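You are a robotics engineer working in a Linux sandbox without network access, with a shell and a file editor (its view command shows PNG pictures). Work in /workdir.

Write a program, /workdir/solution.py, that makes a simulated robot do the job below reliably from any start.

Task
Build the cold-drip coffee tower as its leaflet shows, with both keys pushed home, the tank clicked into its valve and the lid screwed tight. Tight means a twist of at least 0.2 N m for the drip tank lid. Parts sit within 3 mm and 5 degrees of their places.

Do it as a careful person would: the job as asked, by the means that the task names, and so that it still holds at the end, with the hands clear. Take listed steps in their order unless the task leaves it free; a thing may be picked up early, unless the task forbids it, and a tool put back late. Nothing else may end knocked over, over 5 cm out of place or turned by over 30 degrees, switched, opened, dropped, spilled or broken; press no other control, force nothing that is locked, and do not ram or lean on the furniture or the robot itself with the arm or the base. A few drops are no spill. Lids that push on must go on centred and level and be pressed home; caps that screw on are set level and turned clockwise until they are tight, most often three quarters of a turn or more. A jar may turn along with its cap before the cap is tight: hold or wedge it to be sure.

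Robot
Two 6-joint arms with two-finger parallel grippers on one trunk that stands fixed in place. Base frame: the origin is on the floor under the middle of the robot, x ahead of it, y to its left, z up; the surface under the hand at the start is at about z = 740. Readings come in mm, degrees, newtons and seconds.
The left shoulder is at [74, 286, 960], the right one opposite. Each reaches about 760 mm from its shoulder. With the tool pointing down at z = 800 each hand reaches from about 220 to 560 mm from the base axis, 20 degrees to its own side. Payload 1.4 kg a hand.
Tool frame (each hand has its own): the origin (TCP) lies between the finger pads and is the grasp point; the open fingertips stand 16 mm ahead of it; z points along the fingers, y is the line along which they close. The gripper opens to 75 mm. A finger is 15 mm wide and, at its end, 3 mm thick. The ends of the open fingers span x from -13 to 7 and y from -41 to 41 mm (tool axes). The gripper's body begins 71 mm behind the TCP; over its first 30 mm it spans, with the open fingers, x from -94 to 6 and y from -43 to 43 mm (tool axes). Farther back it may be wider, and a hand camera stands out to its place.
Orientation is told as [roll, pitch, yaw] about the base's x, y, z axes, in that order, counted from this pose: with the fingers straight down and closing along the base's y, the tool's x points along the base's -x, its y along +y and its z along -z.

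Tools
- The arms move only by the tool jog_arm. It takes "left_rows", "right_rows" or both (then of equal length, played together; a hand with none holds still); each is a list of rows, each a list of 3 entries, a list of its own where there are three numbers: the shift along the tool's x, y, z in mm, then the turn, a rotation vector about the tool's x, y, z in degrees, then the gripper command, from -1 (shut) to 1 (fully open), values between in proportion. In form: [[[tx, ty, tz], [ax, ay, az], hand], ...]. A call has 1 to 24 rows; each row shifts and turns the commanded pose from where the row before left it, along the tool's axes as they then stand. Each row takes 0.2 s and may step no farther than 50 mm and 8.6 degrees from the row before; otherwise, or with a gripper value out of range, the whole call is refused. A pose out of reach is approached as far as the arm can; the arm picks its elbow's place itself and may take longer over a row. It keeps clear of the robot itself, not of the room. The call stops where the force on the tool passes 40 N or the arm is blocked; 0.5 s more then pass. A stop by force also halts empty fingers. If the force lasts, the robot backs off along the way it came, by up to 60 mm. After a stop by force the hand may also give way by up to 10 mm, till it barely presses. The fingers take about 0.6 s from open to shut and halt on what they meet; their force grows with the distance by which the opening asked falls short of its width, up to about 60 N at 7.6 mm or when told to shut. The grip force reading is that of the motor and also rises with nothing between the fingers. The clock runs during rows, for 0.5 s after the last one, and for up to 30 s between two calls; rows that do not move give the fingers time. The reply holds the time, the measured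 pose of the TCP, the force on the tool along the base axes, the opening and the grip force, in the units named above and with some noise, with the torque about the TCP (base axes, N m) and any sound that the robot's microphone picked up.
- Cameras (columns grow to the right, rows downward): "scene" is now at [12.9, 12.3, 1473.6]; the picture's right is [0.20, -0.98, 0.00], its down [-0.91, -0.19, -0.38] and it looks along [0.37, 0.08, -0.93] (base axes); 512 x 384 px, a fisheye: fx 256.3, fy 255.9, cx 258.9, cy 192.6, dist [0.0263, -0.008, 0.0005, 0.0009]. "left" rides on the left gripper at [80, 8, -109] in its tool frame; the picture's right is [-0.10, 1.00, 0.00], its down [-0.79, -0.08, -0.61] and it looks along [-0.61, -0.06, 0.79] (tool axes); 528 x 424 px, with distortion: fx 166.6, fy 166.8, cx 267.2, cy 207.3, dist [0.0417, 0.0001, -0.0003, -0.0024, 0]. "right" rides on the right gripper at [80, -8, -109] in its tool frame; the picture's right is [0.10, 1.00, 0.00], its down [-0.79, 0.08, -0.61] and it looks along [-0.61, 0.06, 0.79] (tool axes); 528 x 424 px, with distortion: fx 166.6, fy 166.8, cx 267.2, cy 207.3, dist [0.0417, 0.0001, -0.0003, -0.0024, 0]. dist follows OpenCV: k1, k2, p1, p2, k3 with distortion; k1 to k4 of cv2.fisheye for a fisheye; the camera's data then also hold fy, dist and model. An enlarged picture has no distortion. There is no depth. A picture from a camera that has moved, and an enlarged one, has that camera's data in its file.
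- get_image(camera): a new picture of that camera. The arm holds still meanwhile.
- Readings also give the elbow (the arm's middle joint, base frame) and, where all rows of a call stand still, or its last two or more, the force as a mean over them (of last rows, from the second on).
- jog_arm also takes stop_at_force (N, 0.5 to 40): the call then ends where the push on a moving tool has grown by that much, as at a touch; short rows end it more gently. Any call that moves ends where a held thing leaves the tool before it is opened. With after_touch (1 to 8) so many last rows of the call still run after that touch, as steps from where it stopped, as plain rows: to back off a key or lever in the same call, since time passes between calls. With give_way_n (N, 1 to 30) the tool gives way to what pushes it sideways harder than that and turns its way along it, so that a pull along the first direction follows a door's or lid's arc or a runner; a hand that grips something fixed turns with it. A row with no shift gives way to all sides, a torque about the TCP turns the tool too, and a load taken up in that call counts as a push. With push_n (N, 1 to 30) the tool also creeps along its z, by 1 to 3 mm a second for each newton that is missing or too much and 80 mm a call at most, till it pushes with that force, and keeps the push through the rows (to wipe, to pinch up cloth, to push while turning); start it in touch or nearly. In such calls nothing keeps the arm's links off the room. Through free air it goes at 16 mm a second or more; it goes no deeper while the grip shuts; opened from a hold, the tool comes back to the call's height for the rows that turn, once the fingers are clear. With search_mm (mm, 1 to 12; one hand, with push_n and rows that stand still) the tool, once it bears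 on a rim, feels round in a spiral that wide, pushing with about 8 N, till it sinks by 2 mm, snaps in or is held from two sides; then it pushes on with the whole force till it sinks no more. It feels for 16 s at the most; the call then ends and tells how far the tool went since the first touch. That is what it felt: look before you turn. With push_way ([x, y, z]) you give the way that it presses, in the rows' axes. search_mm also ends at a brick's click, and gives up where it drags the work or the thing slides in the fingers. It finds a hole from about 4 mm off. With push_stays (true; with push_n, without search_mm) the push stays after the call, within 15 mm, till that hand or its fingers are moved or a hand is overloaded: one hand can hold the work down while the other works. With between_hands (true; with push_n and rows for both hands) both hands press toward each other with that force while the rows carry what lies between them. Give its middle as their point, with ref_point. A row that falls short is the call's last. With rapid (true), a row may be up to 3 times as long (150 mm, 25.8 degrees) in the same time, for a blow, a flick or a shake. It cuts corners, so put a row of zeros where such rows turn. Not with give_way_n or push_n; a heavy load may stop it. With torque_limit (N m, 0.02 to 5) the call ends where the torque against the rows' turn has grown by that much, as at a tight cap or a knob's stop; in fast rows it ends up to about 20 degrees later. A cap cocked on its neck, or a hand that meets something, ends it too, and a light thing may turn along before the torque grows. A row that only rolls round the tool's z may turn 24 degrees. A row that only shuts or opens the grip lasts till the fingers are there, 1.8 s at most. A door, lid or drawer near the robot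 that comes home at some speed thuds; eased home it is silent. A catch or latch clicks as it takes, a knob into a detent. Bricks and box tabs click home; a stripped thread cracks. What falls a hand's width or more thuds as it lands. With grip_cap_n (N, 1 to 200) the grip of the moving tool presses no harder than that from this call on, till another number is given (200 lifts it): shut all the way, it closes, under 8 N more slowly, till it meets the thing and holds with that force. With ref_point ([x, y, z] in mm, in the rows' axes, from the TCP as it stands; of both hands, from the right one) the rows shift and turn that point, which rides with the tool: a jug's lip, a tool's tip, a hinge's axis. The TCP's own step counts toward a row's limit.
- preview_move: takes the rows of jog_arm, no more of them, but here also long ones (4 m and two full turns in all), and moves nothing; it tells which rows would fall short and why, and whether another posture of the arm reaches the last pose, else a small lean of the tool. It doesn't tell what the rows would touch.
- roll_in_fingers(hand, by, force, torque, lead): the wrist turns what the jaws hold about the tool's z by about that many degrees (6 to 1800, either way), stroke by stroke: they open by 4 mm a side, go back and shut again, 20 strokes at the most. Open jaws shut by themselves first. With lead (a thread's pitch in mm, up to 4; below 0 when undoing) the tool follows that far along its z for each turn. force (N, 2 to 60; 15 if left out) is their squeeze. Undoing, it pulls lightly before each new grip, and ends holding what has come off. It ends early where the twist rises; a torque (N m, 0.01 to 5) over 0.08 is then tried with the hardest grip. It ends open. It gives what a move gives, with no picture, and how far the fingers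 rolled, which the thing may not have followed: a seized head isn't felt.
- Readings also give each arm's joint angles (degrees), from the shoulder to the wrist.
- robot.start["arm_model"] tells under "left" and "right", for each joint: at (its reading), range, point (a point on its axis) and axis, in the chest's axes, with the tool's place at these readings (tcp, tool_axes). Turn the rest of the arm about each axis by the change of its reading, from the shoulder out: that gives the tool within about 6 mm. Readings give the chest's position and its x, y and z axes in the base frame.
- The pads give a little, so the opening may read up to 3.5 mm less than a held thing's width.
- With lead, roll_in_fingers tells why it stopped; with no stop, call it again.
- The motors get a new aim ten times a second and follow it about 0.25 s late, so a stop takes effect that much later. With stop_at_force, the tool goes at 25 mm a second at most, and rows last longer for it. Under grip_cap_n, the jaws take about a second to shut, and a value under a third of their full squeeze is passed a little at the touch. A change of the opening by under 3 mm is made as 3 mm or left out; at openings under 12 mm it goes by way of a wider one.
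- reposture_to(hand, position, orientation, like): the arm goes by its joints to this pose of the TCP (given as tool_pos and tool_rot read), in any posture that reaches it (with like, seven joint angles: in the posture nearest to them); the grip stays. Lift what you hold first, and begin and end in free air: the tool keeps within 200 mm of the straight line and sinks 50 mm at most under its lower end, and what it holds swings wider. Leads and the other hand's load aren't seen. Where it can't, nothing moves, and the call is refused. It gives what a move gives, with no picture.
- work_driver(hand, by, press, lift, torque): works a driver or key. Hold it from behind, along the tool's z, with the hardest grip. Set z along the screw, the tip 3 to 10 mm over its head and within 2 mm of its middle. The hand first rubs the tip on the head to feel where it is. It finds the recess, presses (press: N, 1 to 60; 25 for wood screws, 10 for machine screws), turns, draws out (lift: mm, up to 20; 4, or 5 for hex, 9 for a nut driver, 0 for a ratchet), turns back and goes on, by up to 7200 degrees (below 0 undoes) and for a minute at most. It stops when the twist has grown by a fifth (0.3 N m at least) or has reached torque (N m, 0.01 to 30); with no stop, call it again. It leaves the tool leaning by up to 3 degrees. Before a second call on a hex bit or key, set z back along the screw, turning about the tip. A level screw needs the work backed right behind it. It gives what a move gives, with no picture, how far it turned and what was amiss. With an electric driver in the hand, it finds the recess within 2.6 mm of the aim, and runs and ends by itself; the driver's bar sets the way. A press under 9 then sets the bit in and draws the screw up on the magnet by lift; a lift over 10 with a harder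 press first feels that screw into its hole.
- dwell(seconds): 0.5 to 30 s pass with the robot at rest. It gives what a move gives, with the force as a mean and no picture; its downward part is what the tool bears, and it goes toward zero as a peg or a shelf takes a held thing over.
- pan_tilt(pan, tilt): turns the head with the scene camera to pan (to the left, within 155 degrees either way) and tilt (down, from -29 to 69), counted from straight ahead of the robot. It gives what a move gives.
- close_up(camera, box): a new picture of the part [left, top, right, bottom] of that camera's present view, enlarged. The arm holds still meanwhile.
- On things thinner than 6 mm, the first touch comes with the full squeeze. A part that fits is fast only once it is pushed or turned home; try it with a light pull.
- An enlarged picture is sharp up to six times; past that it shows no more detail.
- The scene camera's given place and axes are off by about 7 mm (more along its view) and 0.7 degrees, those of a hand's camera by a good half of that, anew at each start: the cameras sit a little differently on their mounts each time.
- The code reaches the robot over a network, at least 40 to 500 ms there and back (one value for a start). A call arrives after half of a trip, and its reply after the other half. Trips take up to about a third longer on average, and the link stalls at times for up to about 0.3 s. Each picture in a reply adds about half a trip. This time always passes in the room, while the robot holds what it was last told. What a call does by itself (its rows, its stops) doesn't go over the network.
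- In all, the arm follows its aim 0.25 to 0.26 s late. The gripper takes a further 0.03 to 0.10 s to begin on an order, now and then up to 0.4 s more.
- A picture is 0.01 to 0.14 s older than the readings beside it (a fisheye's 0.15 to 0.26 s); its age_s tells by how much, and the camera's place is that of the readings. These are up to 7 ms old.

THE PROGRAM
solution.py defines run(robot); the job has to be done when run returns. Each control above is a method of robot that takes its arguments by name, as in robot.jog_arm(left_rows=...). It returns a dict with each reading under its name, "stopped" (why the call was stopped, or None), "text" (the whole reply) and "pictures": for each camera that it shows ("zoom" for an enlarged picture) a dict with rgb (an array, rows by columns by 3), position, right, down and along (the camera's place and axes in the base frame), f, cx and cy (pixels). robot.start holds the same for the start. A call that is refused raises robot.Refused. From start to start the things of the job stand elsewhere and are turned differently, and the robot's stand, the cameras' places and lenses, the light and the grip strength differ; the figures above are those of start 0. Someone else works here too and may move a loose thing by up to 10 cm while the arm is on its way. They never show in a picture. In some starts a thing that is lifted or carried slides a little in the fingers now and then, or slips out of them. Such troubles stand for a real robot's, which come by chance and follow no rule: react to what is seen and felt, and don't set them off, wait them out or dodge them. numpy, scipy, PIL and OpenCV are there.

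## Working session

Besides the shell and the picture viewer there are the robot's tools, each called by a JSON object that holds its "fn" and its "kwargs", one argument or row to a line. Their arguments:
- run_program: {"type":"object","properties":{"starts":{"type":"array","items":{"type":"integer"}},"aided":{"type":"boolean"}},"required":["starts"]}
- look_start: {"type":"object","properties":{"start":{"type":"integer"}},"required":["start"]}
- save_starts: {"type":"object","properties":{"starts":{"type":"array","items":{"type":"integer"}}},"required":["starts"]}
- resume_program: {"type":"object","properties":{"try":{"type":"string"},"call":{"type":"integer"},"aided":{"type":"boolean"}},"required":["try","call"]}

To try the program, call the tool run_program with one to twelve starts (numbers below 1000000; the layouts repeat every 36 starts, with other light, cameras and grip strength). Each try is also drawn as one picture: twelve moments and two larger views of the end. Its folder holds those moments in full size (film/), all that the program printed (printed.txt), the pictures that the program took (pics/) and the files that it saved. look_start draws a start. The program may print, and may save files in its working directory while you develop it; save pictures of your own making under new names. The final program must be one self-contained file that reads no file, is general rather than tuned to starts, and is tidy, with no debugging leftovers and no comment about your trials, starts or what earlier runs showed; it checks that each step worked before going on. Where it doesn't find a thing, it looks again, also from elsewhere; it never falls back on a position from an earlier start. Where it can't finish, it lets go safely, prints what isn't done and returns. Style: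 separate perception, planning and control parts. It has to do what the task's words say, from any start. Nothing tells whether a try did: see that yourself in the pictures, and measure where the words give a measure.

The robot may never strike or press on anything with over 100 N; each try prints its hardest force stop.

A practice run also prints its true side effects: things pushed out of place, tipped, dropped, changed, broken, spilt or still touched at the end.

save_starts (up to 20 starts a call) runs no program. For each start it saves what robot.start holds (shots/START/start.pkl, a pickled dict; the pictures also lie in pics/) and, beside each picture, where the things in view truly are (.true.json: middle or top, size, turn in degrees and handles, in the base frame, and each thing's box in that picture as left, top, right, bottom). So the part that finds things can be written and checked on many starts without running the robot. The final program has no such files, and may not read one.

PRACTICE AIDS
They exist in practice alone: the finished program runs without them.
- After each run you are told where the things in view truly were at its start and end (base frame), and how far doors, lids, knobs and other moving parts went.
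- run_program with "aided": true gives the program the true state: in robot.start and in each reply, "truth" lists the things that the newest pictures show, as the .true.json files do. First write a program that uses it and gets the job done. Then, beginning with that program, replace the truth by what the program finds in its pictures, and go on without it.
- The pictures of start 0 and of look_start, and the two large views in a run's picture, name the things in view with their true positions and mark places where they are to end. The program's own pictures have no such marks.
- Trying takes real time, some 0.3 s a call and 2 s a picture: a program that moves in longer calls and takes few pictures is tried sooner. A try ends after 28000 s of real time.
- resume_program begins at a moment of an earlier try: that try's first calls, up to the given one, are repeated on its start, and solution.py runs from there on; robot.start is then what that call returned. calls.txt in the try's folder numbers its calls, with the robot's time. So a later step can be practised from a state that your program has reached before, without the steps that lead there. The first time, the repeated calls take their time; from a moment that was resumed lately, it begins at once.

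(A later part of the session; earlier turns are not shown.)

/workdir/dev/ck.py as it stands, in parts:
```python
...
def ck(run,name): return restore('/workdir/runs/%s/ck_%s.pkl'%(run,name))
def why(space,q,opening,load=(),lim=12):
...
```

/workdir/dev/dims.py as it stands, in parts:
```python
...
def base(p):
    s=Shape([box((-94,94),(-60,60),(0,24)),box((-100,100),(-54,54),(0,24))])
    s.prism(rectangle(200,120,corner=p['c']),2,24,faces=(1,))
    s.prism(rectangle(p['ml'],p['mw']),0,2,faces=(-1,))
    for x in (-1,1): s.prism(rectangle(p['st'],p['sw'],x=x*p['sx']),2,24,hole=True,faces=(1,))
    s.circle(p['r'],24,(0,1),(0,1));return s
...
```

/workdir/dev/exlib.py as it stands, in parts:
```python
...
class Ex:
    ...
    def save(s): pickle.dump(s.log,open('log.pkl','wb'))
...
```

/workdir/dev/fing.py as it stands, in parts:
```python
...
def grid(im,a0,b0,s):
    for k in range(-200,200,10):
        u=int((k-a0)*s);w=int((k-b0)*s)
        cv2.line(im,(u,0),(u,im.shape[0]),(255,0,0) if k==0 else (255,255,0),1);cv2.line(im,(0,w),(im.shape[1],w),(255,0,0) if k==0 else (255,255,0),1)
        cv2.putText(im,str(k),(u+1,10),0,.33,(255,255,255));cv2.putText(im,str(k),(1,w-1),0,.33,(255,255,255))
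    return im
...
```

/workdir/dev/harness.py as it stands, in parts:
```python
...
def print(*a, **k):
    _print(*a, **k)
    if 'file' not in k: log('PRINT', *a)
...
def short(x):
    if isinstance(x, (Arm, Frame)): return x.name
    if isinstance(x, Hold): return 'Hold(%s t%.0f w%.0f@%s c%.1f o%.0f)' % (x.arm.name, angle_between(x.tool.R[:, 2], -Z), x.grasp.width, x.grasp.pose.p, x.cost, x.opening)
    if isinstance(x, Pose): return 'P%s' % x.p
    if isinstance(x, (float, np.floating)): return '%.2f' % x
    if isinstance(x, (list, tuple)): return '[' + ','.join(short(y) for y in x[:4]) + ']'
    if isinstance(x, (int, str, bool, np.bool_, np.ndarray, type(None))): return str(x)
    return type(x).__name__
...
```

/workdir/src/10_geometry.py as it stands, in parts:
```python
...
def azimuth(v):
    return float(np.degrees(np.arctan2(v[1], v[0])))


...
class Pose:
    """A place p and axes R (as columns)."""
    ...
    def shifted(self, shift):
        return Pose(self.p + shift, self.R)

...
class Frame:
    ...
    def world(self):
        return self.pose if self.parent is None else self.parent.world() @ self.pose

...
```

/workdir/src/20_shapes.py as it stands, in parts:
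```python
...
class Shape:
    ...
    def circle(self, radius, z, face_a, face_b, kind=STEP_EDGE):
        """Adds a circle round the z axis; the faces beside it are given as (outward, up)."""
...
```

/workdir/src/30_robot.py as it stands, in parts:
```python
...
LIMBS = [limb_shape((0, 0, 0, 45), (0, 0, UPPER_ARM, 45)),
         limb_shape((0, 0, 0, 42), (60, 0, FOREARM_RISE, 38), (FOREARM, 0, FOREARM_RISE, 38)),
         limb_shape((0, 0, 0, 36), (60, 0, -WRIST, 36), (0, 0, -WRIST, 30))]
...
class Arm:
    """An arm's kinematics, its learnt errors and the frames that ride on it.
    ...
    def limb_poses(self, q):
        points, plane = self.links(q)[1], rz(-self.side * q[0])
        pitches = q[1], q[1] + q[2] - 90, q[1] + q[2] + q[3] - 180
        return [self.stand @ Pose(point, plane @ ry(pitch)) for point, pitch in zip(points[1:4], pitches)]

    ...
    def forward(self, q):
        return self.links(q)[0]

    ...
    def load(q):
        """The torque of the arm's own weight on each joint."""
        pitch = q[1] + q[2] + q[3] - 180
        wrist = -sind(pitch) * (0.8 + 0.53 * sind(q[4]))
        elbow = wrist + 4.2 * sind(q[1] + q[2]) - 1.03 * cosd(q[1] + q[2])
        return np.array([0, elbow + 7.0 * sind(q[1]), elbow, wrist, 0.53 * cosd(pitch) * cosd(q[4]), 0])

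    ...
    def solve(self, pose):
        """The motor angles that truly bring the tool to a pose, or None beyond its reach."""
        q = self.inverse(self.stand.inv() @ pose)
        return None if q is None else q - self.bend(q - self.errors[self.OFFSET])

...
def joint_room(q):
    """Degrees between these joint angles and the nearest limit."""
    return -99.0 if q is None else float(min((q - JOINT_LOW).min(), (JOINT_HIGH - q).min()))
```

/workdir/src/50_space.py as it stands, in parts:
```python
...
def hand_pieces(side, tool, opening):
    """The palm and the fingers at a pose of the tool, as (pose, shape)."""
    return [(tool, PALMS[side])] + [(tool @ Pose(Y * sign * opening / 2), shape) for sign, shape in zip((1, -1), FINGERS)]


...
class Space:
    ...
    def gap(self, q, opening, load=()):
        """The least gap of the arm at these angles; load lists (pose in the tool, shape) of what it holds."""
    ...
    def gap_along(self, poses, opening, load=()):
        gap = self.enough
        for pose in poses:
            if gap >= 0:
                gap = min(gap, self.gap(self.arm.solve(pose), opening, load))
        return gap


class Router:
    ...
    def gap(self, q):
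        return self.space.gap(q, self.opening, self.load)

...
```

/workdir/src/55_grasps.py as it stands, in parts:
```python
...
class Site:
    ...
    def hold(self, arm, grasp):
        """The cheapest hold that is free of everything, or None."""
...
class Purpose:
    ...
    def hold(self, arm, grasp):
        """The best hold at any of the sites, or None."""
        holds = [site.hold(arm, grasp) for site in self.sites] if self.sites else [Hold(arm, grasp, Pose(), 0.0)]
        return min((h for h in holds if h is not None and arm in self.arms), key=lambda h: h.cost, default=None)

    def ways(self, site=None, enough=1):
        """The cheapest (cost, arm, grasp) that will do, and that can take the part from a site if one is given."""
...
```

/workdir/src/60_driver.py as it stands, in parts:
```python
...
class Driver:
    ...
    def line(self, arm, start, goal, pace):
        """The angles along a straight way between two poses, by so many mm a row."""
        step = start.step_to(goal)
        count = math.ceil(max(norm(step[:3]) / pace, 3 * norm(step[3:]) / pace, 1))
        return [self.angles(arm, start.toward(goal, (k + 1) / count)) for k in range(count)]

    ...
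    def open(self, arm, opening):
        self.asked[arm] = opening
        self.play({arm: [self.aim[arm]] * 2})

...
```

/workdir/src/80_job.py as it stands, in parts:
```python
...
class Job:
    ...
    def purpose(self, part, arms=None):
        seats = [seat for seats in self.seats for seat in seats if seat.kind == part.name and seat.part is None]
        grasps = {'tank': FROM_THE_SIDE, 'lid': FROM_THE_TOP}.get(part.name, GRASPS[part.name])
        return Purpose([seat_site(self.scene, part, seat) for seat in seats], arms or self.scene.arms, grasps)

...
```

```bash
cd /workdir && cat dev/harness.py dev/b.sh dev/lg.sh dev/ed.py dev/ck.py dev/mock.py dev/mockx.py; cat /tmp/t4.py; cat dev/ex13.py
```

```text
# ---- development harness (not part of the final program) ----
import pickle, time, sys, os, traceback, functools
np.set_printoptions(precision=1, suppress=True, linewidth=200)
CFG = dict(resume=None, stop=99, overlays=True, verbose=1)
LOG = open('log.txt', 'w')
def log(*a):
    print('[%d]' % (SPY.count if SPY else 0), *a, file=LOG, flush=True)
SPY = None
_print = print
def print(*a, **k):
    _print(*a, **k)
    if 'file' not in k: log('PRINT', *a)
NAMES={'coffee tower base':'base','coffee carafe':'carafe','carafe funnel':'funnel','stepped upright':'upright','wide shelf':'wide shelf','grounds chamber':'chamber','mesh filter':'filter','drip spreader':'spreader','narrow shelf':'narrow shelf','tusk key':'key','drip valve':'valve','drip tank':'tank','drip tank lid':'lid'}
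class Spy:
    def __init__(s, robot):
        s.robot, s.count, s.start, s.Refused, s.truth, s.t = robot, 0, robot.start, robot.Refused, [], 0
    def __getattr__(s, name):
        f = getattr(s.robot, name)
        def call(**k):
            r = f(**k); s.count += 1
            if r.get('truth'): s.truth = r['truth']
            s.t = r.get('t', s.t)
            if r.get('stopped') or 'out of reach' in r['text']: log('STOPPED', name, r['stopped'], [l for l in r['text'].split('\n') if not l.startswith(('left', 'right', 'chest', 'head', 't:')) or 'reach' in l])
            for line in r['text'].split('\n'):
                if any(w in line for w in ('sound', 'click', 'thud', 'heard', 'crack')): log('SOUND', line)
            return r
        return call
def shared():
    return list(SHAPES.values()) + FINGERS + list(PALMS.values()) + LIMBS + [TRUNK, STANDING, LYING, UPTURNED]
class Pk(pickle.Pickler):
    def persistent_id(s, o):
        if isinstance(o, Spy): return ('spy', 0)
        if o is SPY.Refused: return ('refused', 0)
        if isinstance(o, type) and globals().get(o.__name__) is o and o.__module__ == Pose.__module__: return ('cls', o.__name__)
        if isinstance(o, Shape):
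            for k, x in enumerate(shared()):
                if x is o: return ('shape', k)
class Up(pickle.Unpickler):
    def persistent_load(s, i): return SPY if i[0] == 'spy' else SPY.Refused if i[0] == 'refused' else globals()[i[1]] if i[0] == 'cls' else shared()[i[1]]
def checkpoint(name, state):
    job = state['job']; job.driver.reply = {k: v for k, v in job.driver.reply.items() if k != 'pictures'}
    import gzip
    with gzip.open('ck_%s.pkl' % name, 'wb', compresslevel=1) as f: Pk(f).dump(dict(state, count=SPY.count))
    log('CHECKPOINT', name, 'call', SPY.count)
def restore(path):
    import gzip
    return Up(gzip.open(path, 'rb')).load()
NFIT = [0]
def overlay(fit, label):
    ims = []
    for view in fit.views:
        if isinstance(view, TableMap): return
        im = view.rgb.copy()
        for v, b, P, T, K in fit.sets:
            if v is view:
                px, n, _ = fit.linearise(v, b, P, T); o, c = v.edge_offsets(px, n, K, 2)
                for q, oo, cc in zip(px, o, c):
                    cv2.circle(im, tuple(int(x) for x in np.round(q * 16).clip(-1e5, 1e5)), 12, (0, 255, 0) if abs(oo) < 1.3 and cc > 0.4 else (255, 0, 0), -1, cv2.LINE_AA, 4)
        ims.append(im)
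    if not ims: return
    h = max(i.shape[0] for i in ims)
    M = np.hstack([np.pad(i, ((0, h - i.shape[0]), (0, 0), (0, 0))) for i in ims])
    os.makedirs('fits', exist_ok=True); NFIT[0] += 1
    cv2.imwrite('fits/%04d_%s_%d.jpg' % (SPY.count, label, NFIT[0]), M[..., ::-1], [cv2.IMWRITE_JPEG_QUALITY, 85])
_refine = Fit.refine
def refine(s, *a, **k):
    r = _refine(s, *a, **k)
    if CFG['overlays'] and SPY and sys._getframe(1).f_code.co_name != 'gone': overlay(s, sys._getframe(1).f_code.co_name)
    if SPY and sys._getframe(1).f_code.co_name != 'gone' and not any(isinstance(v, TableMap) for v in s.views):
        log('    fit', sys._getframe(1).f_code.co_name, {b.name: (round(s.support([b]), 2), s.seen([b])) for b in s.bodies}, [s.free[f] @ s.x[s.slot[f]] for f in s.free][:5])
    return r
Fit.refine = refine
def short(x):
    if isinstance(x, (Arm, Frame)): return x.name
    if isinstance(x, Hold): return 'Hold(%s t%.0f w%.0f@%s c%.1f o%.0f)' % (x.arm.name, angle_between(x.tool.R[:, 2], -Z), x.grasp.width, x.grasp.pose.p, x.cost, x.opening)
    if isinstance(x, Pose): return 'P%s' % x.p
    if isinstance(x, (float, np.floating)): return '%.2f' % x
    if isinstance(x, (list, tuple)): return '[' + ','.join(short(y) for y in x[:4]) + ']'
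    if isinstance(x, (int, str, bool, np.bool_, np.ndarray, type(None))): return str(x)
    return type(x).__name__
DEPTH = [0]
def trace(cls, *names, after=None):
    for n in names:
        if not hasattr(cls, n): continue
        def make(f, n):
            @functools.wraps(f)
            def g(s, *a, **k):
                t = time.time(); DEPTH[0] += 1
                try: r = f(s, *a, **k)
                except Trouble as e:
                    log(' ' * DEPTH[0] + n, *map(short, a), 'TROUBLE', e); raise
                finally: DEPTH[0] -= 1
                log(' ' * DEPTH[0] + n, *map(short, a), '->', short(r), '(%.1fs)' % (time.time() - t), after(s) if after else ''); return r
            return g
        setattr(cls, n, make(getattr(cls, n), n))
def fitting_state(s):
    a = s.arm
    return 'off %.1f aside %s turn %s lead %s F %s' % (s.offset(), s.aside() @ s.root.world().R, rotvec(s.part.world().R @ s.pose_at(0).R.T) @ s.root.world().R,
        s.driver.aim[a] - a.q - s.driver.burden(a, a.q), np.array(s.driver.reply[a.name + '_wrist_force']) @ s.root.world().R)
def truth_gaps(scene):
    out = []
    for t in SPY.truth:
        k = NAMES.get(t['name'])
        if k:
            p = min((p for p in scene.parts if p.name == k), key=lambda p: norm(p.world()(p.shape.middle) - t['centre']))
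            out.append('%s %s' % (k, p.world()(p.shape.middle) - t['centre']))
    return '; '.join(out)
def install_traces():
    trace(Planner, 'pick', 'handover', 'stopover')
    trace(Hands, 'fetch', 'pick', 'close_in', 'set_down', 'hand_over', 'let_go', 'shift', 'squeeze_home', after=lambda s: 'openings %.1f %.1f' % (s.scene.left.opening, s.scene.right.opening))
    trace(Eyes, 'discover', 'sight_base', 'check_base', 'sight', 'check_grip', 'inspect', 'strayed', 'all_in_place', 'review')
    trace(Driver, 'travel', 'settle', 'wiggle')
    for c in [Fitting] + Fitting.__subclasses__():
        trace(c, *[n for n, f in vars(c).items() if callable(f) and n not in ('__init__', 'pose_at', 'tool_at', 'miss', 'offset', 'aside', 'twist', 'swing', 'sits', 'aims', 'way', 'past', 'play', 'run')], after=fitting_state)
_play = Driver.play
QLOG = open('q.txt', 'w')
def play(s, aims, **k):
    r = _play(s, aims, **k)
    for arm in aims:
        print(SPY.count, arm.side, (arm.held.name.replace(' ', '_') if arm.held else '-'), len(aims[arm]), *['%.3f' % v for v in np.r_[s.aim[arm], arm.q, s.reply[arm.name + '_wrist_force'], s.reply[arm.name + '_torque']]], file=QLOG, flush=True)
    return r
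Driver.play = play
_present = Fitting.present
def present(s):
    _present(s); checkpoint('%02dp' % STEP[0], dict(job=JOB[0], step=STEP[0], fitting=s))
Fitting.present = present
STEP, JOB = [0], [None]
def experiment(job, state): return False
def run(robot):
    global SPY
    SPY = Spy(robot); t0 = time.time(); install_traces()
    if CFG['resume']:
        state = restore(CFG['resume']); job = state['job']; SPY.count = state['count']
    else:
        job = Job(SPY); state = dict(job=job, step=0)
    try:
        JOB[0] = job; STEP[0] = state['step']
        if experiment(job, state): return
        for k, (name, step, arguments) in enumerate(job.steps()):
            if state['step'] <= k < CFG['stop']:
                log('=====', k, name); c = SPY.count; STEP[0] = k
                if hasattr(job, 'attempt'):
                    if not job.attempt(name, step, arguments): job.give_up(k); break
                else: step(*arguments)
                checkpoint('%02d' % (k + 1), dict(job=job, step=k + 1))
                log('DONE %d %s: call %d (+%d) t %.0f real %.0f' % (k, name, SPY.count, SPY.count - c, SPY.t, time.time() - t0))
                if SPY.truth: log('truth gaps', truth_gaps(job.scene))
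        print('end at step %d, t %.0f real %.0f' % (STEP[0], SPY.t, time.time() - t0))
    except Exception:
        print(traceback.format_exc()[-900:]); log(traceback.format_exc())
#!/bin/bash
# usage: b.sh 'CFG overrides' [experiment file]
cd /workdir
echo "CFG.update(dict($1))" > /tmp/cfg.py
dev/mk.sh ${WD:-2400} src/*.py dev/harness.py /tmp/cfg.py $2
#!/bin/bash
# usage: lg.sh RUN FROM TO [width] : condensed log
grep -v "travel\|    fit\|truth gaps\|CHECKPOINT\|check_base -> True\|strayed .* -> \[\]\|  sits\|all_in_place -> True\|call_helper\|\] present\|  work_in\|\] enter\|\] release\|\] verify\|  hover\|    settle\| inspect \[\|\] go_home" /workdir/runs/$1/log.txt | sed -n "/===== $2 /,/===== $3 /p" | sed -E 's/ \([0-9.]+s\)//; s/ lead \[[^]]*\]//; s/ -> None//; s/\[\[P.*\]\]//; s/ +/ /g; s/\[ /[/g' | cut -c1-${4:-170}
import re
def sub(path, old, new, count=1):
    s=open('/workdir/src/'+path).read()
    assert old in s, (path, old[:60])
    assert count!=1 or s.count(old)==1, (path,'many',old[:60])
    open('/workdir/src/'+path,'w').write(s.replace(old,new))
def between(path, a, b, new):
    s=open('/workdir/src/'+path).read()
    i=s.index(a); j=s.index(b,i) if b else len(s)
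    open('/workdir/src/'+path,'w').write(s[:i]+new+s[j:])
# loads a checkpoint offline: job = ck(run, name)
import sys;sys.path.insert(0,'/workdir/dev')
from dv import *
os.chdir('/tmp')
exec(src()); exec(open('/workdir/dev/harness.py').read())
class Dummy:
    start=None
    class Refused(Exception): pass
SPY=Spy(Dummy())
def ck(run,name): return restore('/workdir/runs/%s/ck_%s.pkl'%(run,name))
def why(space,q,opening,load=(),lim=12):
    arm=space.arm;tool=arm.place(q);out=[]
    names=['palm','f1','f2','upper','fore','wrist']+['load']*len(load)
    for n,(p,s) in zip(names,arm_pieces(arm,q,opening)+[(tool@p,s) for p,s in load]):
        for P,S in space.things:
            g=gap_between(p,s,P,S,lim)
            if g<lim and not (S is TRUNK and n in('upper','fore')): out.append('%s-%s %.1f'%(n,next((k for k,v in SHAPES.items() if v is S),'robot'),g))
        g=space.scene.clutter.gap(p(s.cloud))
        if g<lim: out.append('%s-clutter %.1f'%(n,g))
    return out
def clutter_picture(scene):
    im=np.zeros(scene.clutter.off_table.shape+(3,),np.uint8);im[scene.clutter.off_table>0]=(40,60,90)
    for (h,d),c in zip(scene.clutter.layers,[(0,160,0),(200,200,0),(255,120,0),(255,0,0),(255,0,255)]): im[d<0.5]=c
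    for p in scene.parts:
        r,c=scene.clutter.cells(p.world()(p.shape.cloud));im[r,c]=255
    return im
# whole job on a perfect, contact-free robot: finds crashes and planning failures
import sys;sys.path.insert(0,'/workdir/dev')
from dv import *
import traceback
exec(src())
np.set_printoptions(precision=0,suppress=True,linewidth=200)
D=pickle.load(open('/tmp/layouts.pkl','rb'))
def log(*a): pass
class Mock:
    class Refused(Exception): pass
    def __init__(s):
        s.start=pickle.load(open('/workdir/shots/0/start.pkl','rb'));s.width=50;s.rows=0;s.calls=0;s.click=False
        s.pose={n:Pose(s.start[n+'_tool_pos'],tool_axes(*s.start[n+'_tool_rot'])) for n in('left','right')};s.op={'left':75,'right':75}
    def reply(s):
        r=dict(text='click' if s.click else '',stopped=None)
        for n,p in s.pose.items():
            e=Rotation.from_matrix(p.R@DOWN.T).as_euler('xyz',degrees=True)
            r.update({n+'_tool_pos':p.p,n+'_tool_rot':e,n+'_opening':s.op[n],n+'_wrist_force':[0,0,0],n+'_torque':[0,0,0],n+'_grasp_force':20})
        return r
    def jog_arm(s,**k):
        s.calls+=1
        for n in s.pose:
            rows=k.get(n+'_rows',[]);assert len(rows)<=24
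            for sh,tu,g in rows:
                assert norm(sh)<=50 and norm(tu)<=8.6 and -1<=g<=1,(sh,tu,g)
                s.pose[n]=s.pose[n].stepped(np.r_[sh,tu]);s.rows+=1
                w=(g+1)*37.5
                s.op[n]=w if w>0 else min(s.op[n],s.width) if 'grip_cap_n' in k else s.op[n]
        return s.reply()
    def roll_in_fingers(s,hand,**k): s.op[hand]+=8;r=s.reply();r['text']='tight';return r
def wrap_(cls,n,before):
    f=getattr(cls,n)
    def g(s,*a,**k): before(s,*a,**k);return f(s,*a,**k)
    setattr(cls,n,g)
NOTES=[]
def tilt(h): return '%s t%.0f w%.0f c%.1f'%(h.arm.name[0],angle_between(h.tool.R[:,2],-Z),h.grasp.width,h.cost)
wrap_(Hands,'close_in',lambda s,arm,part,grasp,away:setattr(M,'width',grasp.width-1.2))
wrap_(Hands,'squeeze_home',lambda s,seat:setattr(M,'width',25))
wrap_(Hands,'pick',lambda s,p,h:NOTES.append('pick %s %s'%(p.name,tilt(h))))
wrap_(Hands,'set_down',lambda s,p,h:NOTES.append('put %s'%h.pose.p[:2]))
wrap_(Hands,'hand_over',lambda s,*a:NOTES.append('handover'))
wrap_(Fitting,'run',lambda s:NOTES.append('fit '+tilt(s.hold)))
wrap_(Fitting,'release',lambda s:NOTES.append('' if s.helper else 'NOHELPER'))
wrap_(TankFitting,'go_home',lambda s:setattr(M,'click',True))
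Arm.strain=lambda s,*a,**k:np.zeros(6)
for n,v in dict(all_in_place=True,review=None,sight=True,check_grip=1.0,gauge=(1.0,1.0),inspect=1.0,check_base=True,lay_down=None).items(): setattr(Eyes,n,lambda s,*a,v=v,**k:v)
Eyes.lay_down=lambda s,part,rest,h:part.put(resting(part.shape,rz(azimuth((part.world().R@rest.T)[:,0]))@rest,*part.world()(part.shape.middle)[:2]))
Driver.FRICTION=0
if os.path.exists('/workdir/dev/mockx.py'): exec(open('/workdir/dev/mockx.py').read())
if __name__=='__main__':
  for st in ([int(a) for a in sys.argv[1:]] or D):
    M=Mock();job=Job(M);s=job.scene
    parts,layers,off=D[st];s.parts=[Frame(Pose(p,R),shape=SHAPES[k],name=k) for k,p,R in parts];s.base=s.parts[0]
    c=Clutter.__new__(Clutter);c.layers=[(h,d.astype(np.float32)) for h,d in layers];c.off_table=off.astype(np.float32);s.clutter=c
    print('== start',st,s.base.pose.p,round(azimuth(s.base.pose.R[:,0])));t0=time.time()
    try:
        for name,step,args in job.steps()[2:]:
            t=time.time();NOTES.clear();ok=job.attempt(name,step,args)
            if NOTES or not ok: print('  %-24s %4.1fs'%(name[:24],time.time()-t),' | '.join(n for n in NOTES if n),'' if ok else 'FAIL',flush=True)
            if not ok: break
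        else: print('  OK rows',M.rows,'calls',M.calls,'cpu %.0f'%(time.time()-t0))
    except Exception: traceback.print_exc(file=sys.stdout)
_route=Router.route
def why(space,q,opening,load):
    arm=space.arm;tool=arm.place(q);out=[]
    names=['palm','f1','f2','upper','fore','wrist']+['load']*len(load)
    pieces=arm_pieces(arm,q,opening)+[(tool@p,s) for p,s in load]
    left_out=arm.bodies()+space.scene.carried(arm.tool)
    for n,(p,s) in zip(names,pieces):
        for b in space.scene.bodies():
            if b not in left_out and not (b.name=='trunk' and n in('upper','fore')):
                g=gap_between(p,s,b.world(),b.shape,25)
                if g<25: out.append('%s-%s %.0f'%(n,b.name,g))
        g=space.scene.clutter.gap(p(s.cloud))
        if g<25: out.append('%s-clutter %.0f'%(n,g))
    return out
def route(s,a,b):
    try: return _route(s,a,b)
    except Trouble:
        print('   ROUTE',s.arm.name,a,s.arm.place(a).p,'%.1f'%s.gap(a),why(s.space,a,s.opening,s.load),'->',b,s.arm.place(b).p,'%.1f'%s.gap(b),why(s.space,b,s.opening,s.load));raise
Router.route=route
Job.ATTEMPTS=2
def fitting_state(s): return ''
TW=[0]
_swing=LidFitting.swing
def swing(s,a,o,f): TW[0]+=f>0;_swing(s,a,o,f)
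LidFitting.swing=swing
LidFitting.twist=lambda s:0.5*(TW[0]>25)
_sp=screwing_place
def screwing_place(scene,tank,grasp):
    TW[0]=0;t=time.time();r=_sp(scene,tank,grasp);P=scene.holder(tank).place(r[0])@tank.pose
    NOTES.append('screw at %s lean %.0f stroke %.0f (%.0fs)'%(P.p,angle_between(P.R[:,2],Z),r[2],time.time()-t));return r
exec(open('/workdir/dev/ck.py').read())
import re
scene=ck('024_start1','04')['job'].scene
Image.fromarray(clutter_picture(scene)).resize((1100,615)).save('/tmp/m.png')
print([(p.name,p.world().p) for p in scene.parts if p.name=='chamber'])
out=pickle.load(open('/workdir/runs/025_start0/prev.pkl','rb'))
arms={1:Arm('left'),-1:Arm('right')};rows=[]
import collections;why_=collections.Counter()
for side,qs,text in out:
    m=re.search(r'\(row (\d+): ([^;]*); short by ([\d.]+)',text)
    why_[m.group(2) if m else 'ok']+=1
    arm=arms[side];arm.stand=Pose()
    if m and 'body' in m.group(2) and int(m.group(1))>1:
        k=int(m.group(1))-1;f=min(1,float(m.group(3))/9);q=qs[k]+(qs[k-1]-qs[k])*f;hit=1
    elif not m: q=qs[-1];hit=0
    else: continue
    g=[gap_between(p,s,Pose(),TRUNK,200) for p,s in hand_pieces(arm.side,arm.forward(q),37)+list(zip(arm.limb_poses(q),LIMBS))]
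    rows.append((hit,side,q,g))
print(why_)
pickle.dump(rows,open('/tmp/rows.pkl','wb'))
for hit in (1,0):
    G=np.array([r[3] for r in rows if r[0]==hit]);m=G[:,[0,1,2,5]].min(1)
    print(hit,len(G),np.percentile(m,[0,5,25,50,75,95,100]),np.bincount(G[:,[0,1,2,5]].argmin(1)))
for r in sorted([r for r in rows if r[0]],key=lambda r:-min(np.array(r[3])[[0,1,2,5]]))[:14]: print(r[1],r[2].round(),np.array(r[3]).round(),arms[r[1]].forward(r[2]).p.round())
def experiment(job, state):
    import pickle
    d, out = job.driver, []
    random = np.random.default_rng(5)
    job.park()
    for arm in job.scene.arms:
        d.travel_to(arm, Pose((400, 120 * arm.side, 950), tool_axes(0, -20, -20 * arm.side)))
        here, n = arm.forward(d.aim[arm]), 0
        for _ in range(20000):
            if n >= (260 if arm.side > 0 else 100): break
            R = rz(random.uniform(-90, 60) * arm.side) @ tool_axes(0, random.uniform(-100, 15), 0) @ rz(random.uniform(-100, 100))
            far = Pose((random.uniform(330, 480), random.uniform(-220, 330) * arm.side, random.uniform(760, 1080)), R)
            way = [far.shifted(-X * 9 * k) for k in range(24)]
            qs = [arm.inverse(p) for p in way]
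            good = [joint_room(q) > 2 for q in qs] + [False]
            way = way[:good.index(False)]
            mid = [arm.inverse(here.toward(far, s / 8)) for s in range(8)]
            if len(way) < 6 or min(map(joint_room, mid)) < 2: continue
            def near(q): return min(gap_between(p, s, Pose(), TRUNK, 200) for p, s in hand_pieces(arm.side, arm.forward(q), 40) + list(zip(arm.limb_poses(q), LIMBS))[2:])
            if near(qs[0]) < 35 or near(qs[len(way) - 1]) > 25: continue
            steps = [a.step_to(b) for a, b in zip([here] + way, way)]
            r = SPY.robot.preview_move(**{arm.name + '_rows': [[s[:3].tolist(), s[3:].tolist(), 0.0] for s in steps]})
            out.append((arm.side, qs[:len(way)], r['text'])); n += 1
        d.park(arm)
    pickle.dump(out, open('prev.pkl', 'wb'))
    for o in out[:3]: print(o[2][:300])
    return True
```

```bash
cd /workdir && export OMP_NUM_THREADS=1 && cat > /tmp/t5.py <<'E'
exec(open('/workdir/dev/ck.py').read())
rows=pickle.load(open('/tmp/rows.pkl','rb'))
arms={1:Arm('left'),-1:Arm('right')}
for a in arms.values(): a.stand=Pose()
import matplotlib; matplotlib.use('Agg'); import matplotlib.pyplot as plt
fig,ax=plt.subplots(2,3,figsize=(16,10))
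C=[]
for hit,side,q,g in rows:
    arm=arms[side]
    pcs=hand_pieces(arm.side,arm.forward(q),37)+list(zip(arm.limb_poses(q),LIMBS))
    C.append([p(s.cloud) for p,s in pcs])
    pts=np.vstack([C[-1][k] for k in (0,1,2,5)])
    m=pts[np.argmin(pts[:,0])]
    c='r' if hit else 'g'
    if hit:
        ax[0,0].plot(m[0],m[2],'r.'); ax[0,1].plot(m[1],m[2],'r.'); ax[0,2].plot(m[0],m[1],'r.')
    else:
        pts=pts[pts[:,0]<200][::3]
        ax[1,0].plot(pts[:,0],pts[:,2],'g,'); ax[1,1].scatter(pts[:,1],pts[:,2],c=pts[:,0],s=1,vmin=50,vmax=200); ax[1,2].plot(pts[:,0],pts[:,1],'g,')
for a in ax.flat: a.grid()
pickle.dump(C,open('/tmp/C.pkl','wb'))
plt.tight_layout();plt.savefig('/tmp/m.png',dpi=70)
E
timeout 200 python3 /tmp/t5.py; ls runs/024_start3 | head -30
```

```text
calls.txt
ck_01.pkl
ck_02.pkl
ck_02p.pkl
ck_03.pkl
ck_03p.pkl
ck_04.pkl
ck_05.pkl
ck_05p.pkl
ck_06.pkl
ck_06p.pkl
ck_07.pkl
ck_07p.pkl
ck_08.pkl
ck_08p.pkl
ck_09.pkl
ck_09p.pkl
ck_10.pkl
ck_10p.pkl
ck_11.pkl
ck_11p.pkl
ck_12.pkl
ck_12p.pkl
ck_13.pkl
ck_14.pkl
ck_14p.pkl
ck_15.pkl
ck_16.pkl
ck_16p.pkl
ck_17.pklTraceback (most recent call last):
  File "/tmp/t5.py", line 5, in <module>
    import matplotlib; matplotlib.use('Agg'); import matplotlib.pyplot as plt
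    ^^^^^^^^^^^^^^^^^
ModuleNotFoundError: No module named 'matplotlib'
```

```bash
cd /workdir && export OMP_NUM_THREADS=1 && cat > /tmp/t5.py <<'E'
exec(open('/workdir/dev/ck.py').read())
rows=pickle.load(open('/tmp/rows.pkl','rb'))
arms={1:Arm('left'),-1:Arm('right')}
for a in arms.values(): a.stand=Pose()
C=[]
# free space seen: min x per (y,z) cell ; hits: nearest point
im=np.full((600,1500,3),255,np.uint8)
def P(k,a,b): return (int(k*500+a),int(b))
for hit,side,q,g in rows:
    arm=arms[side]
    pcs=hand_pieces(arm.side,arm.forward(q),37)+list(zip(arm.limb_poses(q),LIMBS))
    C.append([p(s.cloud) for p,s in pcs])
for pas in (0,1):
  for (hit,side,q,g),c in zip(rows,C):
    if hit!=pas: continue
    pts=np.vstack([c[k] for k in (0,1,2,5)])
    sel=pts[[np.argmin(pts[:,0])]] if hit else pts[pts[:,0]<200]
    for x,y,z in sel:
        col=(255,0,0) if hit else (0,int(np.clip(255-(200-x)*1.5,0,255)),int(np.clip((200-x)*2,0,255)))
        for k,(a,b) in enumerate(((x*1.5+50,1250-z),(250-y*0.55,1250-z),(x*1.5+50,300-y*0.6))):
            cv2.circle(im,P(k,a,b),2 if hit else 0,col,-1)
for z in range(700,1250,100): cv2.line(im,(0,1250-z),(1000,1250-z),(200,200,200)); cv2.putText(im,str(z),(0,1250-z),0,0.4,(0,0,0))
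for x in range(0,300,50):
    for k in (0,2): cv2.line(im,P(k,x*1.5+50,0),P(k,x*1.5+50,600),(200,200,200)); cv2.putText(im,str(x),P(k,x*1.5+50,590),0,0.4,(0,0,0))
for y in range(-400,401,100):
    cv2.line(im,P(1,250-y*.55,0),P(1,250-y*.55,600),(200,200,200)); cv2.putText(im,str(y),P(1,250-y*.55,590),0,0.4,(0,0,0))
    cv2.line(im,P(2,0,300-y*.6),P(2,500,300-y*.6),(200,200,200)); cv2.putText(im,str(y),P(2,0,300-y*.6),0,0.4,(0,0,0))
pickle.dump(C,open('/tmp/C.pkl','wb'))
Image.fromarray(im).save('/tmp/m.png')
E
timeout 200 python3 /tmp/t5.py; ls runs/024_start3/*.png runs/024_start3/film | head
```

```text
runs/024_start3/film.png

runs/024_start3/film:
00_0s.png
01_56s.png
02_106s.png
03_187s.png
04_296s.png
05_458s.png
06_707s.png
```

View /tmp/m.png

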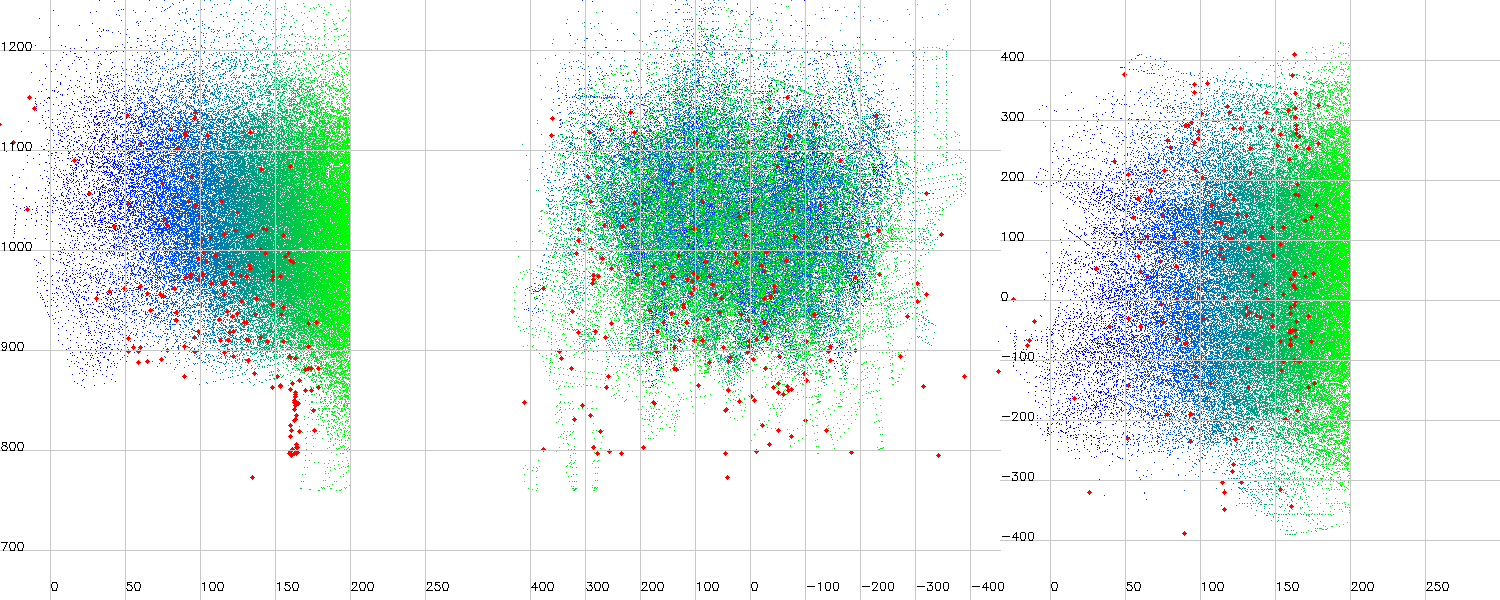

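```bash
cd /workdir && export OMP_NUM_THREADS=1 && cat > /tmp/t6.py <<'E'
import pickle,numpy as np
from scipy.optimize import differential_evolution
np.set_printoptions(precision=0,suppress=True,linewidth=200)
rows=pickle.load(open('/tmp/rows.pkl','rb'));C=pickle.load(open('/tmp/C.pkl','rb'))
hit=np.array([r[0] for r in rows])
pts=[];idx=[]
for i,c in enumerate(C):
    p=np.vstack([c[k] for k in (0,1,2,5)]);p=p[np.argsort(p[:,0]+0.7*p[:,2])[:260]] if 0 else p[p[:,0]<215]
    p=np.vstack([p,[[400,0,1000]]]);idx.append(sum(len(x) for x in pts));pts.append(p)
P=np.vstack(pts).astype(np.float32);x,y,z=P.T;ay=np.abs(y)
def gaps(v):
    a,b,c,r,h,cx,mx,my,y0=v
    beam=np.maximum(np.maximum(x-a,z-b),c-z)
    post=np.maximum(np.hypot(x-cx,ay-300)-r,z-h)
    mast=np.maximum(x-mx,np.abs(y-y0)-my)
    return [np.minimum.reduceat(g,idx) for g in (beam,post,mast)]
def loss(v):
    g=np.min(gaps(v),0)
    return (np.minimum(np.abs(g[hit==1]),25).sum()+np.minimum(np.maximum(0,-g[hit==0]),25).sum())
r=differential_evolution(loss,[(140,190),(840,900),(700,810),(30,110),(900,1050),(30,100),(-40,80),(10,120),(-20,20)],maxiter=40,popsize=8,seed=0)
print(r.x,r.fun)
G=np.array(gaps(r.x));g=G.min(0)
for h in (1,0): print(h,np.percentile(g[hit==h],[0,2,5,25,50,75,90,95,100]),np.bincount(G.argmin(0)[hit==h]))
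for i in np.argsort(-g*hit)[:25]: print(rows[i][1],rows[i][2],G[:,i],np.array(rows[i][3]), [C[i][k][np.argmin(C[i][k][:,0])] for k in (0,5)])
E
timeout 500 python3 /tmp/t6.py
```

```text
[ 165.  869.  797.   57. 1008.   64.   -9.   42.    6.] 1037.942921978311
1 [-20. -14.  -9.  -3.   0.   8.  11.  12.  19.] [138  29   5]
0 [-15.  -5.  -2.  12.  23.  41.  62.  75. 112.] [82 69 37]
1 [ 46.   9. 124.  57.  83. -39.] [ 19. 126. 187.] [ 44.  71.  43. -47.  95.  79.] [array([179., 157., 937.]), array([ 214.,  106., 1028.])]
-1 [  7.  -3. 159.  17.  89.  81.] [ 17.  61. 182.] [ 38. 102.  48. -47.  47.  54.] [array([ 173., -146.,  903.]), array([ 181., -286., 1019.])]
1 [ 46.  14. 139.  23.  91. 104.] [ 15. 153. 154.] [ 10.  46.  97. -46.  59.  65.] [array([145.,   0., 908.]), array([ 194.,  120., 1025.])]
1 [   4.   -0.  158.   17.   89. -113.] [ 15.  65. 204.] [ 44.  89.  46. -47.  55.  56.] [array([179., 260., 863.]), array([ 189.,  290., 1016.])]
1 [  6.  -4. 148.  43.  89. -75.] [ 14.  60. 201.] [ 44.  84.  44. -47.  85.  77.] [array([179., 324., 890.]), array([212., 285., 988.])]
1 [ 16. -34. 140.  68.  85.  44.] [ 42.  14. 141.] [ 27.   1.  24. -46. 165. 104.] [array([  52.,  209., 1047.]), array([ 144.,  276., 1165.])]
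1 [ -33.  -41.  141.   78.   48. -110.] [ 61.  14. 195.] [ 24.  59.  13. -47. 119. 105.] [array([ 105.,  361., 1115.]), array([ 107.,  362., 1175.])]
1 [  0. -35. 142.  66.  89.  43.] [ 33.  13. 150.] [ 19.   6.  43. -47. 155.  97.] [array([  76.,  215., 1030.]), array([ 143.,  300., 1157.])]
1 [ 64.  31. 123.  16. 106. -41.] [ 12. 209. 172.] [ 30. 101.  44. -46.  26.  27.] [array([165.,  10., 936.]), array([162.,  25., 987.])]
1 [ 37. -28. 148.  51.  89. -56.] [ 12.  40. 153.] [  9.  71.  10. -45. 123.  58.] [array([143., 154., 971.]), array([ 134.,  211., 1118.])]
1 [ 55.  28. 115.  42.  90.  18.] [ 12. 128. 139.] [ -5.  55.  41. -45.  69.  80.] [array([130., 115., 927.]), array([ 215.,   27., 1035.])]
1 [ 60.   0. 136.  26.  90. -33.] [ 12. 110. 151.] [ 17.  79.  22. -47.  61.  37.] [array([ 152.,   86., 1040.]), array([ 141.,  106., 1081.])]
1 [ 70.  80.  70. -60. 165.   4.] [ 12. 105. 185.] [ 69. 180. 186. -47.  -8.  41.] [array([ 205., -166.,  817.]), array([ 176., -139.,  820.])]
-1 [ 20.  -2. 148.  36.  90.  82.] [ 11.  83. 163.] [ 19.  75.  41. -47.  80.  77.] [array([ 154., -118.,  936.]), array([ 211., -246., 1054.])]
1 [  9.   3. 162.   8.  90.  86.] [ 11.  58. 183.] [ 39.  45.  93. -47.  42.  43.] [array([174., 137., 881.]), array([178., 281., 998.])]
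1 [ 74.  18. 130. -21. 100. -41.] [ 11. 121. 109.] [-12.  40.  -6. -45.  25.  11.] [array([ 113.,  -21., 1004.]), array([ 100.,   19., 1033.])]
1 [ 60.  63. 120. -78. 152.  67.] [ 11. 210. 185.] [ 76. 191. 192. -45.  23.  41.] [array([215.,  -9., 792.]), array([176.,  45., 840.])]
1 [ -6.  -5. 147.  51.  82.  94.] [ 11.  50. 196.] [ 30.  29.  74. -47.  86.  71.] [array([165., 345., 900.]), array([ 206.,  316., 1001.])]
1 [ -1. -36. 154.  50.  88.  66.] [ 11.  28. 129.] [  8.  12.  49. -47. 111.  52.] [array([120., 176., 984.]), array([ 133.,  302., 1103.])]
-1 [ 62.  13. 122.  39.  91. -30.] [ 11. 134. 169.] [ 25.  27.  84. -46.  59.  46.] [array([160.,  23., 936.]), array([ 160.,  -50., 1083.])]
1 [ 68.  36. 118. -28.  91. -47.] [ 11. 114. 158.] [ 32.  73.  41. -47.  13.  18.] [array([167., -58., 950.]), array([148., -26., 979.])]
1 [ -9. -16. 166.  13.  88.  92.] [ 11.  24. 217.] [ 28.  40.  89. -42.  35.  26.] [array([163., 315., 979.]), array([ 144.,  313., 1021.])]
1 [ 41. -11. 146.  40.  86. -56.] [ 11.  75. 165.] [ 21.  76.  21. -46.  90.  53.] [array([156., 121., 943.]), array([ 161.,  176., 1087.])]
-1 [ 57.  34. 111.  36.  83. 102.] [ 11. 158. 141.] [ -3.  71.  40. -46.  67.  83.] [array([132.,  86., 910.]), array([ 218.,  -10., 1010.])]
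1 [ 67.  59. 105. -69. 147. -28.] [ 11. 159. 182.] [ 66. 166. 166. -46.  14.  37.] [array([ 203., -131.,  858.]), array([172., -28., 881.])]
```

```bash
cd /workdir && dev/lg.sh 024_start5 10 11 150 | head -50; echo ......; dev/lg.sh 024_start5 12 20 150 | tail -60
```

```text
[358] ===== 10 seating the spreader
[365] pick -> Hold(right t54 w56@[-7.3 0. 17.8] c2.0 o75) 
[368] sight right spreader -> True 
[371] close_in right spreader Grasp [-0.4 0.7 0.6] openings 74.9 54.7
[373] check_grip right -> 0.87 
[373] pick spreader Hold(right t54 w56@[-7.3 0. 17.8] c2.0 o75) openings 74.9 54.7
[373] stopover [[0.00,right,Grasp]] 
[373] handover [[0.00,right,Grasp]] 
[373] stopover [[0.00,right,Grasp]] 
[373] stopover [[0.00,right,Grasp]] -> [[0.00,right,Grasp],Hold(right t54 w56@[-9.2 0.5 16.6] c2.0 o75)] 
[376] check_grip right -> 0.83 
[381] let_go right 75.00 [-0.8 -0.2 0.6] openings 74.9 74.9
[381] set_down spreader Hold(right t54 w56@[-9.2 0.5 16.6] c2.0 o75) openings 74.9 74.9
[381] shift spreader Purpose openings 74.9 74.9
[381] pick -> Hold(right t54 w56@[-7.3 0. 17.8] c2.1 o75) 
[383] sight right spreader -> True 
[388] close_in right spreader Grasp [0. 0. 1.] openings 74.9 54.4
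[390] check_grip right -> 0.75 
[390] pick spreader Hold(right t54 w56@[-7.3 0. 17.8] c2.1 o75) openings 74.9 54.4
[390] stopover [[0.00,right,Grasp]] 
[390] handover [[0.00,right,Grasp]] 
[390] stopover [[0.00,right,Grasp]] 
[390] stopover [[0.00,right,Grasp]] -> [[0.00,right,Grasp],Hold(right t53 w56@[-5.4 -0.8 17.2] c1.9 o75)] 
[392] check_grip right -> 0.77 
[397] let_go right 75.00 [0. 0. 1.] openings 74.9 74.9
[397] set_down spreader Hold(right t53 w56@[-5.4 -0.8 17.2] c1.9 o75) openings 74.9 74.9
[397] shift spreader Purpose openings 74.9 74.9
[397] pick -> Hold(right t54 w56@[-7.3 0. 17.8] c2.3 o75) 
[399] sight right spreader -> True 
[403] close_in right spreader Grasp [-0.4 -0.2 0.9] openings 74.9 54.4
[405] check_grip right -> 0.83 
[405] pick spreader Hold(right t54 w56@[-7.3 0. 17.8] c2.3 o75) openings 74.9 54.4
[405] stopover [[0.00,right,Grasp]] 
[405] handover [[0.00,right,Grasp]] 
[405] stopover [[0.00,right,Grasp]] 
[405] stopover [[0.00,right,Grasp]] -> [[0.00,right,Grasp],Hold(right t54 w56@[-6.1 -0.8 16.1] c2.5 o75)] 
[407] check_grip right -> 0.81 
[412] let_go right 75.00 [-0. -0.8 0.6] openings 74.9 74.9
[412] set_down spreader Hold(right t54 w56@[-6.1 -0.8 16.1] c2.5 o75) openings 74.9 74.9
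[412] shift spreader Purpose openings 74.9 74.9
[412] fetch spreader Purpose TROUBLE the spreader could not be got hold of rightly
[412] PRINT seating the spreader: the spreader could not be got hold of rightly
[423] review 
[426] pick -> Hold(left t54 w56@[-7.3 0. 17.8] c1.5 o75) 
[430] sight left spreader -> True 
[434] close_in left spreader Grasp [-0.4 0.7 0.6] openings 54.7 74.9
[436] check_grip left -> 0.89 
[436] pick spreader Hold(left t54 w56@[-7.3 0. 17.8] c1.5 o75) openings 54.7 74.9
[436] stopover [[0.00,left,Grasp]] 
[436] handover [[0.00,left,Grasp]] 
......
[668] stopover [[0.00,right,Grasp]] -> [[0.00,right,Grasp],Hold(right t42 w16@[9.7 -1.3 19.7] c1.5 o36)] 
[670] check_grip right -> 0.63 
[675] let_go right 36.30 [-0. -0.7 0.7] openings 74.9 36.0
[675] set_down key Hold(right t42 w16@[9.7 -1.3 19.7] c1.5 o36) openings 74.9 36.0
[675] fetch key Purpose TROUBLE the key could not be got hold of rightly
[675] PRINT seating the key: the key could not be got hold of rightly
[685] strayed [TableMap] -> [key] 
[686] review 
[689] pick -> Hold(right t42 w16@[13.2 0. 19.9] c2.0 o36) 
[692] sight right key -> True 
[698] close_in right key Grasp [-0. -0.7 0.7] openings 74.9 15.1
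[700] check_grip right -> 0.65 
[700] pick key Hold(right t42 w16@[13.2 0. 19.9] c2.0 o36) openings 74.9 15.1
[700] stopover [[0.00,right,Grasp]] -> [[0.00,right,Grasp],Hold(right t38 w16@[13.8 -1.3 17.5] c2.3 o36)] 
[702] check_grip right -> 0.66 
[707] let_go right 36.30 [-0. -0.6 0.8] openings 74.9 36.0
[707] set_down key Hold(right t38 w16@[13.8 -1.3 17.5] c2.3 o36) openings 74.9 36.0
[707] pick -> Hold(right t42 w16@[13.2 0. 19.9] c1.4 o36) 
[709] sight right key -> True 
[716] close_in right key Grasp [-0. -0.7 0.7] openings 74.9 15.1
[718] check_grip right -> 0.69 
[718] pick key Hold(right t42 w16@[13.2 0. 19.9] c1.4 o36) openings 74.9 15.1
[718] stopover [[0.00,right,Grasp]] -> [[0.00,right,Grasp],Hold(right t38 w16@[13.2 -1.4 18.7] c2.0 o36)] 
[720] check_grip right -> 0.62 
[725] let_go right 36.30 [-0. -0.6 0.8] openings 74.9 36.0
[725] set_down key Hold(right t38 w16@[13.2 -1.4 18.7] c2.0 o36) openings 74.9 36.0
[725] pick -> Hold(right t42 w16@[13.2 0. 19.9] c1.4 o36) 
[727] sight right key -> True 
[733] close_in right key Grasp [-0. -0.7 0.7] openings 74.9 15.1
[735] check_grip right -> 0.58 
[735] pick key Hold(right t42 w16@[13.2 0. 19.9] c1.4 o36) openings 74.9 15.1
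[735] stopover [[0.00,right,Grasp]] 
[735] handover [[0.00,right,Grasp]] 
[735] stopover [[0.00,right,Grasp]] 
[735] stopover [[0.00,right,Grasp]] 
[735] shift key Purpose TROUBLE there is no room to set the key down
[735] fetch key Purpose TROUBLE there is no room to set the key down
[735] PRINT seating the key: there is no room to set the key down
[746] review 
[746] stopover [[0.00,right,Grasp]] 
[746] handover [[0.00,right,Grasp]] 
[746] stopover [[0.00,right,Grasp]] 
[746] stopover [[0.00,right,Grasp]] 
[746] shift key Purpose TROUBLE there is no room to set the key down
[746] fetch key Purpose TROUBLE there is no room to set the key down
[746] PRINT seating the key: there is no room to set the key down
[755] review 
[755] stopover [[0.00,right,Grasp]] 
[755] handover [[0.00,right,Grasp]] 
[755] stopover [[0.00,right,Grasp]] 
[755] stopover [[0.00,right,Grasp]] 
[755] shift key Purpose TROUBLE there is no room to set the key down
[755] fetch key Purpose TROUBLE there is no room to set the key down
[755] PRINT seating the key: there is no room to set the key down
[755] stopover [[0.00,right,Grasp]] 
[755] stopover [[0.00,right,Grasp]] 
[755] shift key Purpose TROUBLE there is no room to set the key down
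[755] PRINT clearing up: there is no room to set the key down
[755] PRINT Not done: seating the key; pushing the key home; seating the valve; screwing the lid on; seating the tank; clearing the hands.
[755] PRINT end at step 14, t 1220 real 1904
```

```bash
cd /workdir && export OMP_NUM_THREADS=1 && cat > /tmp/t7.py <<'E'
exec(open('/workdir/dev/ck.py').read())
for name,kind in (('10','spreader'),('14','key')):
    job=ck('024_start5',name)['job'];scene=job.scene
    part=job.part(kind);P=job.purpose(part)
    print(kind,scene.base.world().p,azimuth(scene.base.world().R[:,0]))
    for cost,arm,g in P.ways(enough=12):
        h=P.hold(arm,g);site=[s for s in P.sites if s.seat is h.seat][0];sp=site.spaces[arm];q=arm.solve(h.tool)
        print('%.1f'%cost,short(h),'room %.0f'%joint_room(q),'gap %.1f'%sp.gap_along([h.tool.shifted(s) for s in [0*Z,*site.carry]],g.width),'%.1f'%sp.gap(q,h.opening),why(sp,q,h.opening,lim=7))
E
timeout 500 python3 /tmp/t7.py
```

```text
spreader [433.9 -21.6 740.2] 4.022848213244411
3.0 Hold(right t15 w56@[ 0.   0.  12.5] c3.0 o68) room 17 gap 1.8 2.5 ['palm-upright 5.5']
3.2 Hold(left t70 w56@[ 0.   0.  12.5] c2.7 o68) room 35 gap 2.0 3.1 ['f1-upright 3.1', 'f2-upright 3.1']
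3.5 Hold(left t80 w56@[ 0.   0.  12.5] c2.7 o68) room 29 gap 2.3 4.7 ['f1-upright 4.8', 'f2-upright 4.7']
3.5 Hold(right t70 w56@[ 0.   0.  12.5] c3.0 o68) room 24 gap 2.0 3.1 ['f1-upright 3.1', 'f2-upright 3.1']
3.7 Hold(left t62 w56@[-4.4  0.  14.8] c2.7 o68) room 40 gap 2.0 2.8 ['f1-upright 2.8', 'f2-upright 2.8']
3.8 Hold(left t70 w56@[-4.7  0.  14.2] c2.7 o68) room 34 gap 2.0 4.9 ['f1-upright 4.9', 'f2-upright 4.9']
3.8 Hold(right t80 w56@[ 0.   0.  12.5] c3.1 o68) room 16 gap 2.2 4.7 ['f1-upright 4.7', 'f2-upright 4.8']
3.9 Hold(left t90 w56@[ 0.   0.  12.5] c2.9 o68) room 21 gap 2.5 6.0 ['f1-upright 6.0', 'f2-upright 6.0']
4.0 Hold(left t80 w56@[-4.9  0.  13.4] c2.7 o68) room 29 gap 2.4 6.5 ['f1-upright 6.5', 'f2-upright 6.5']
4.1 Hold(right t62 w56@[-4.4  0.  14.8] c3.2 o68) room 31 gap 2.0 2.8 ['f1-upright 2.8', 'f2-upright 2.8']
4.2 Hold(right t70 w56@[-4.7  0.  14.2] c3.0 o68) room 24 gap 2.0 4.9 ['f1-upright 4.9', 'f2-upright 4.9']
4.2 Hold(left t62 w56@[-7.9  0.  16.7] c2.7 o68) room 40 gap 2.0 4.2 ['f1-upright 4.2', 'f2-upright 4.2']
key [433.9 -21.6 740.2] 4.019914857234223
3.4 Hold(right t42 w16@[13.2  0.  19.9] c2.4 o28) room 30 gap 2.9 3.0 ['f1-upright 3.0', 'f1-narrow shelf 4.0', 'f2-upright 3.0', 'f2-narrow shelf 4.0']
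6.6 Hold(left t80 w14@[14.   7.6 19.2] c4.1 o18) room 24 gap 3.7 1.9 ['f2-upright 1.9']
7.0 Hold(left t65 w14@[14.   5.2 22.6] c4.5 o18) room 34 gap 3.6 1.7 ['f2-upright 1.7']
7.9 Hold(right t80 w14@[14.  -7.6 19.2] c5.4 o18) room 13 gap 3.7 1.9 ['f1-upright 1.9']
```

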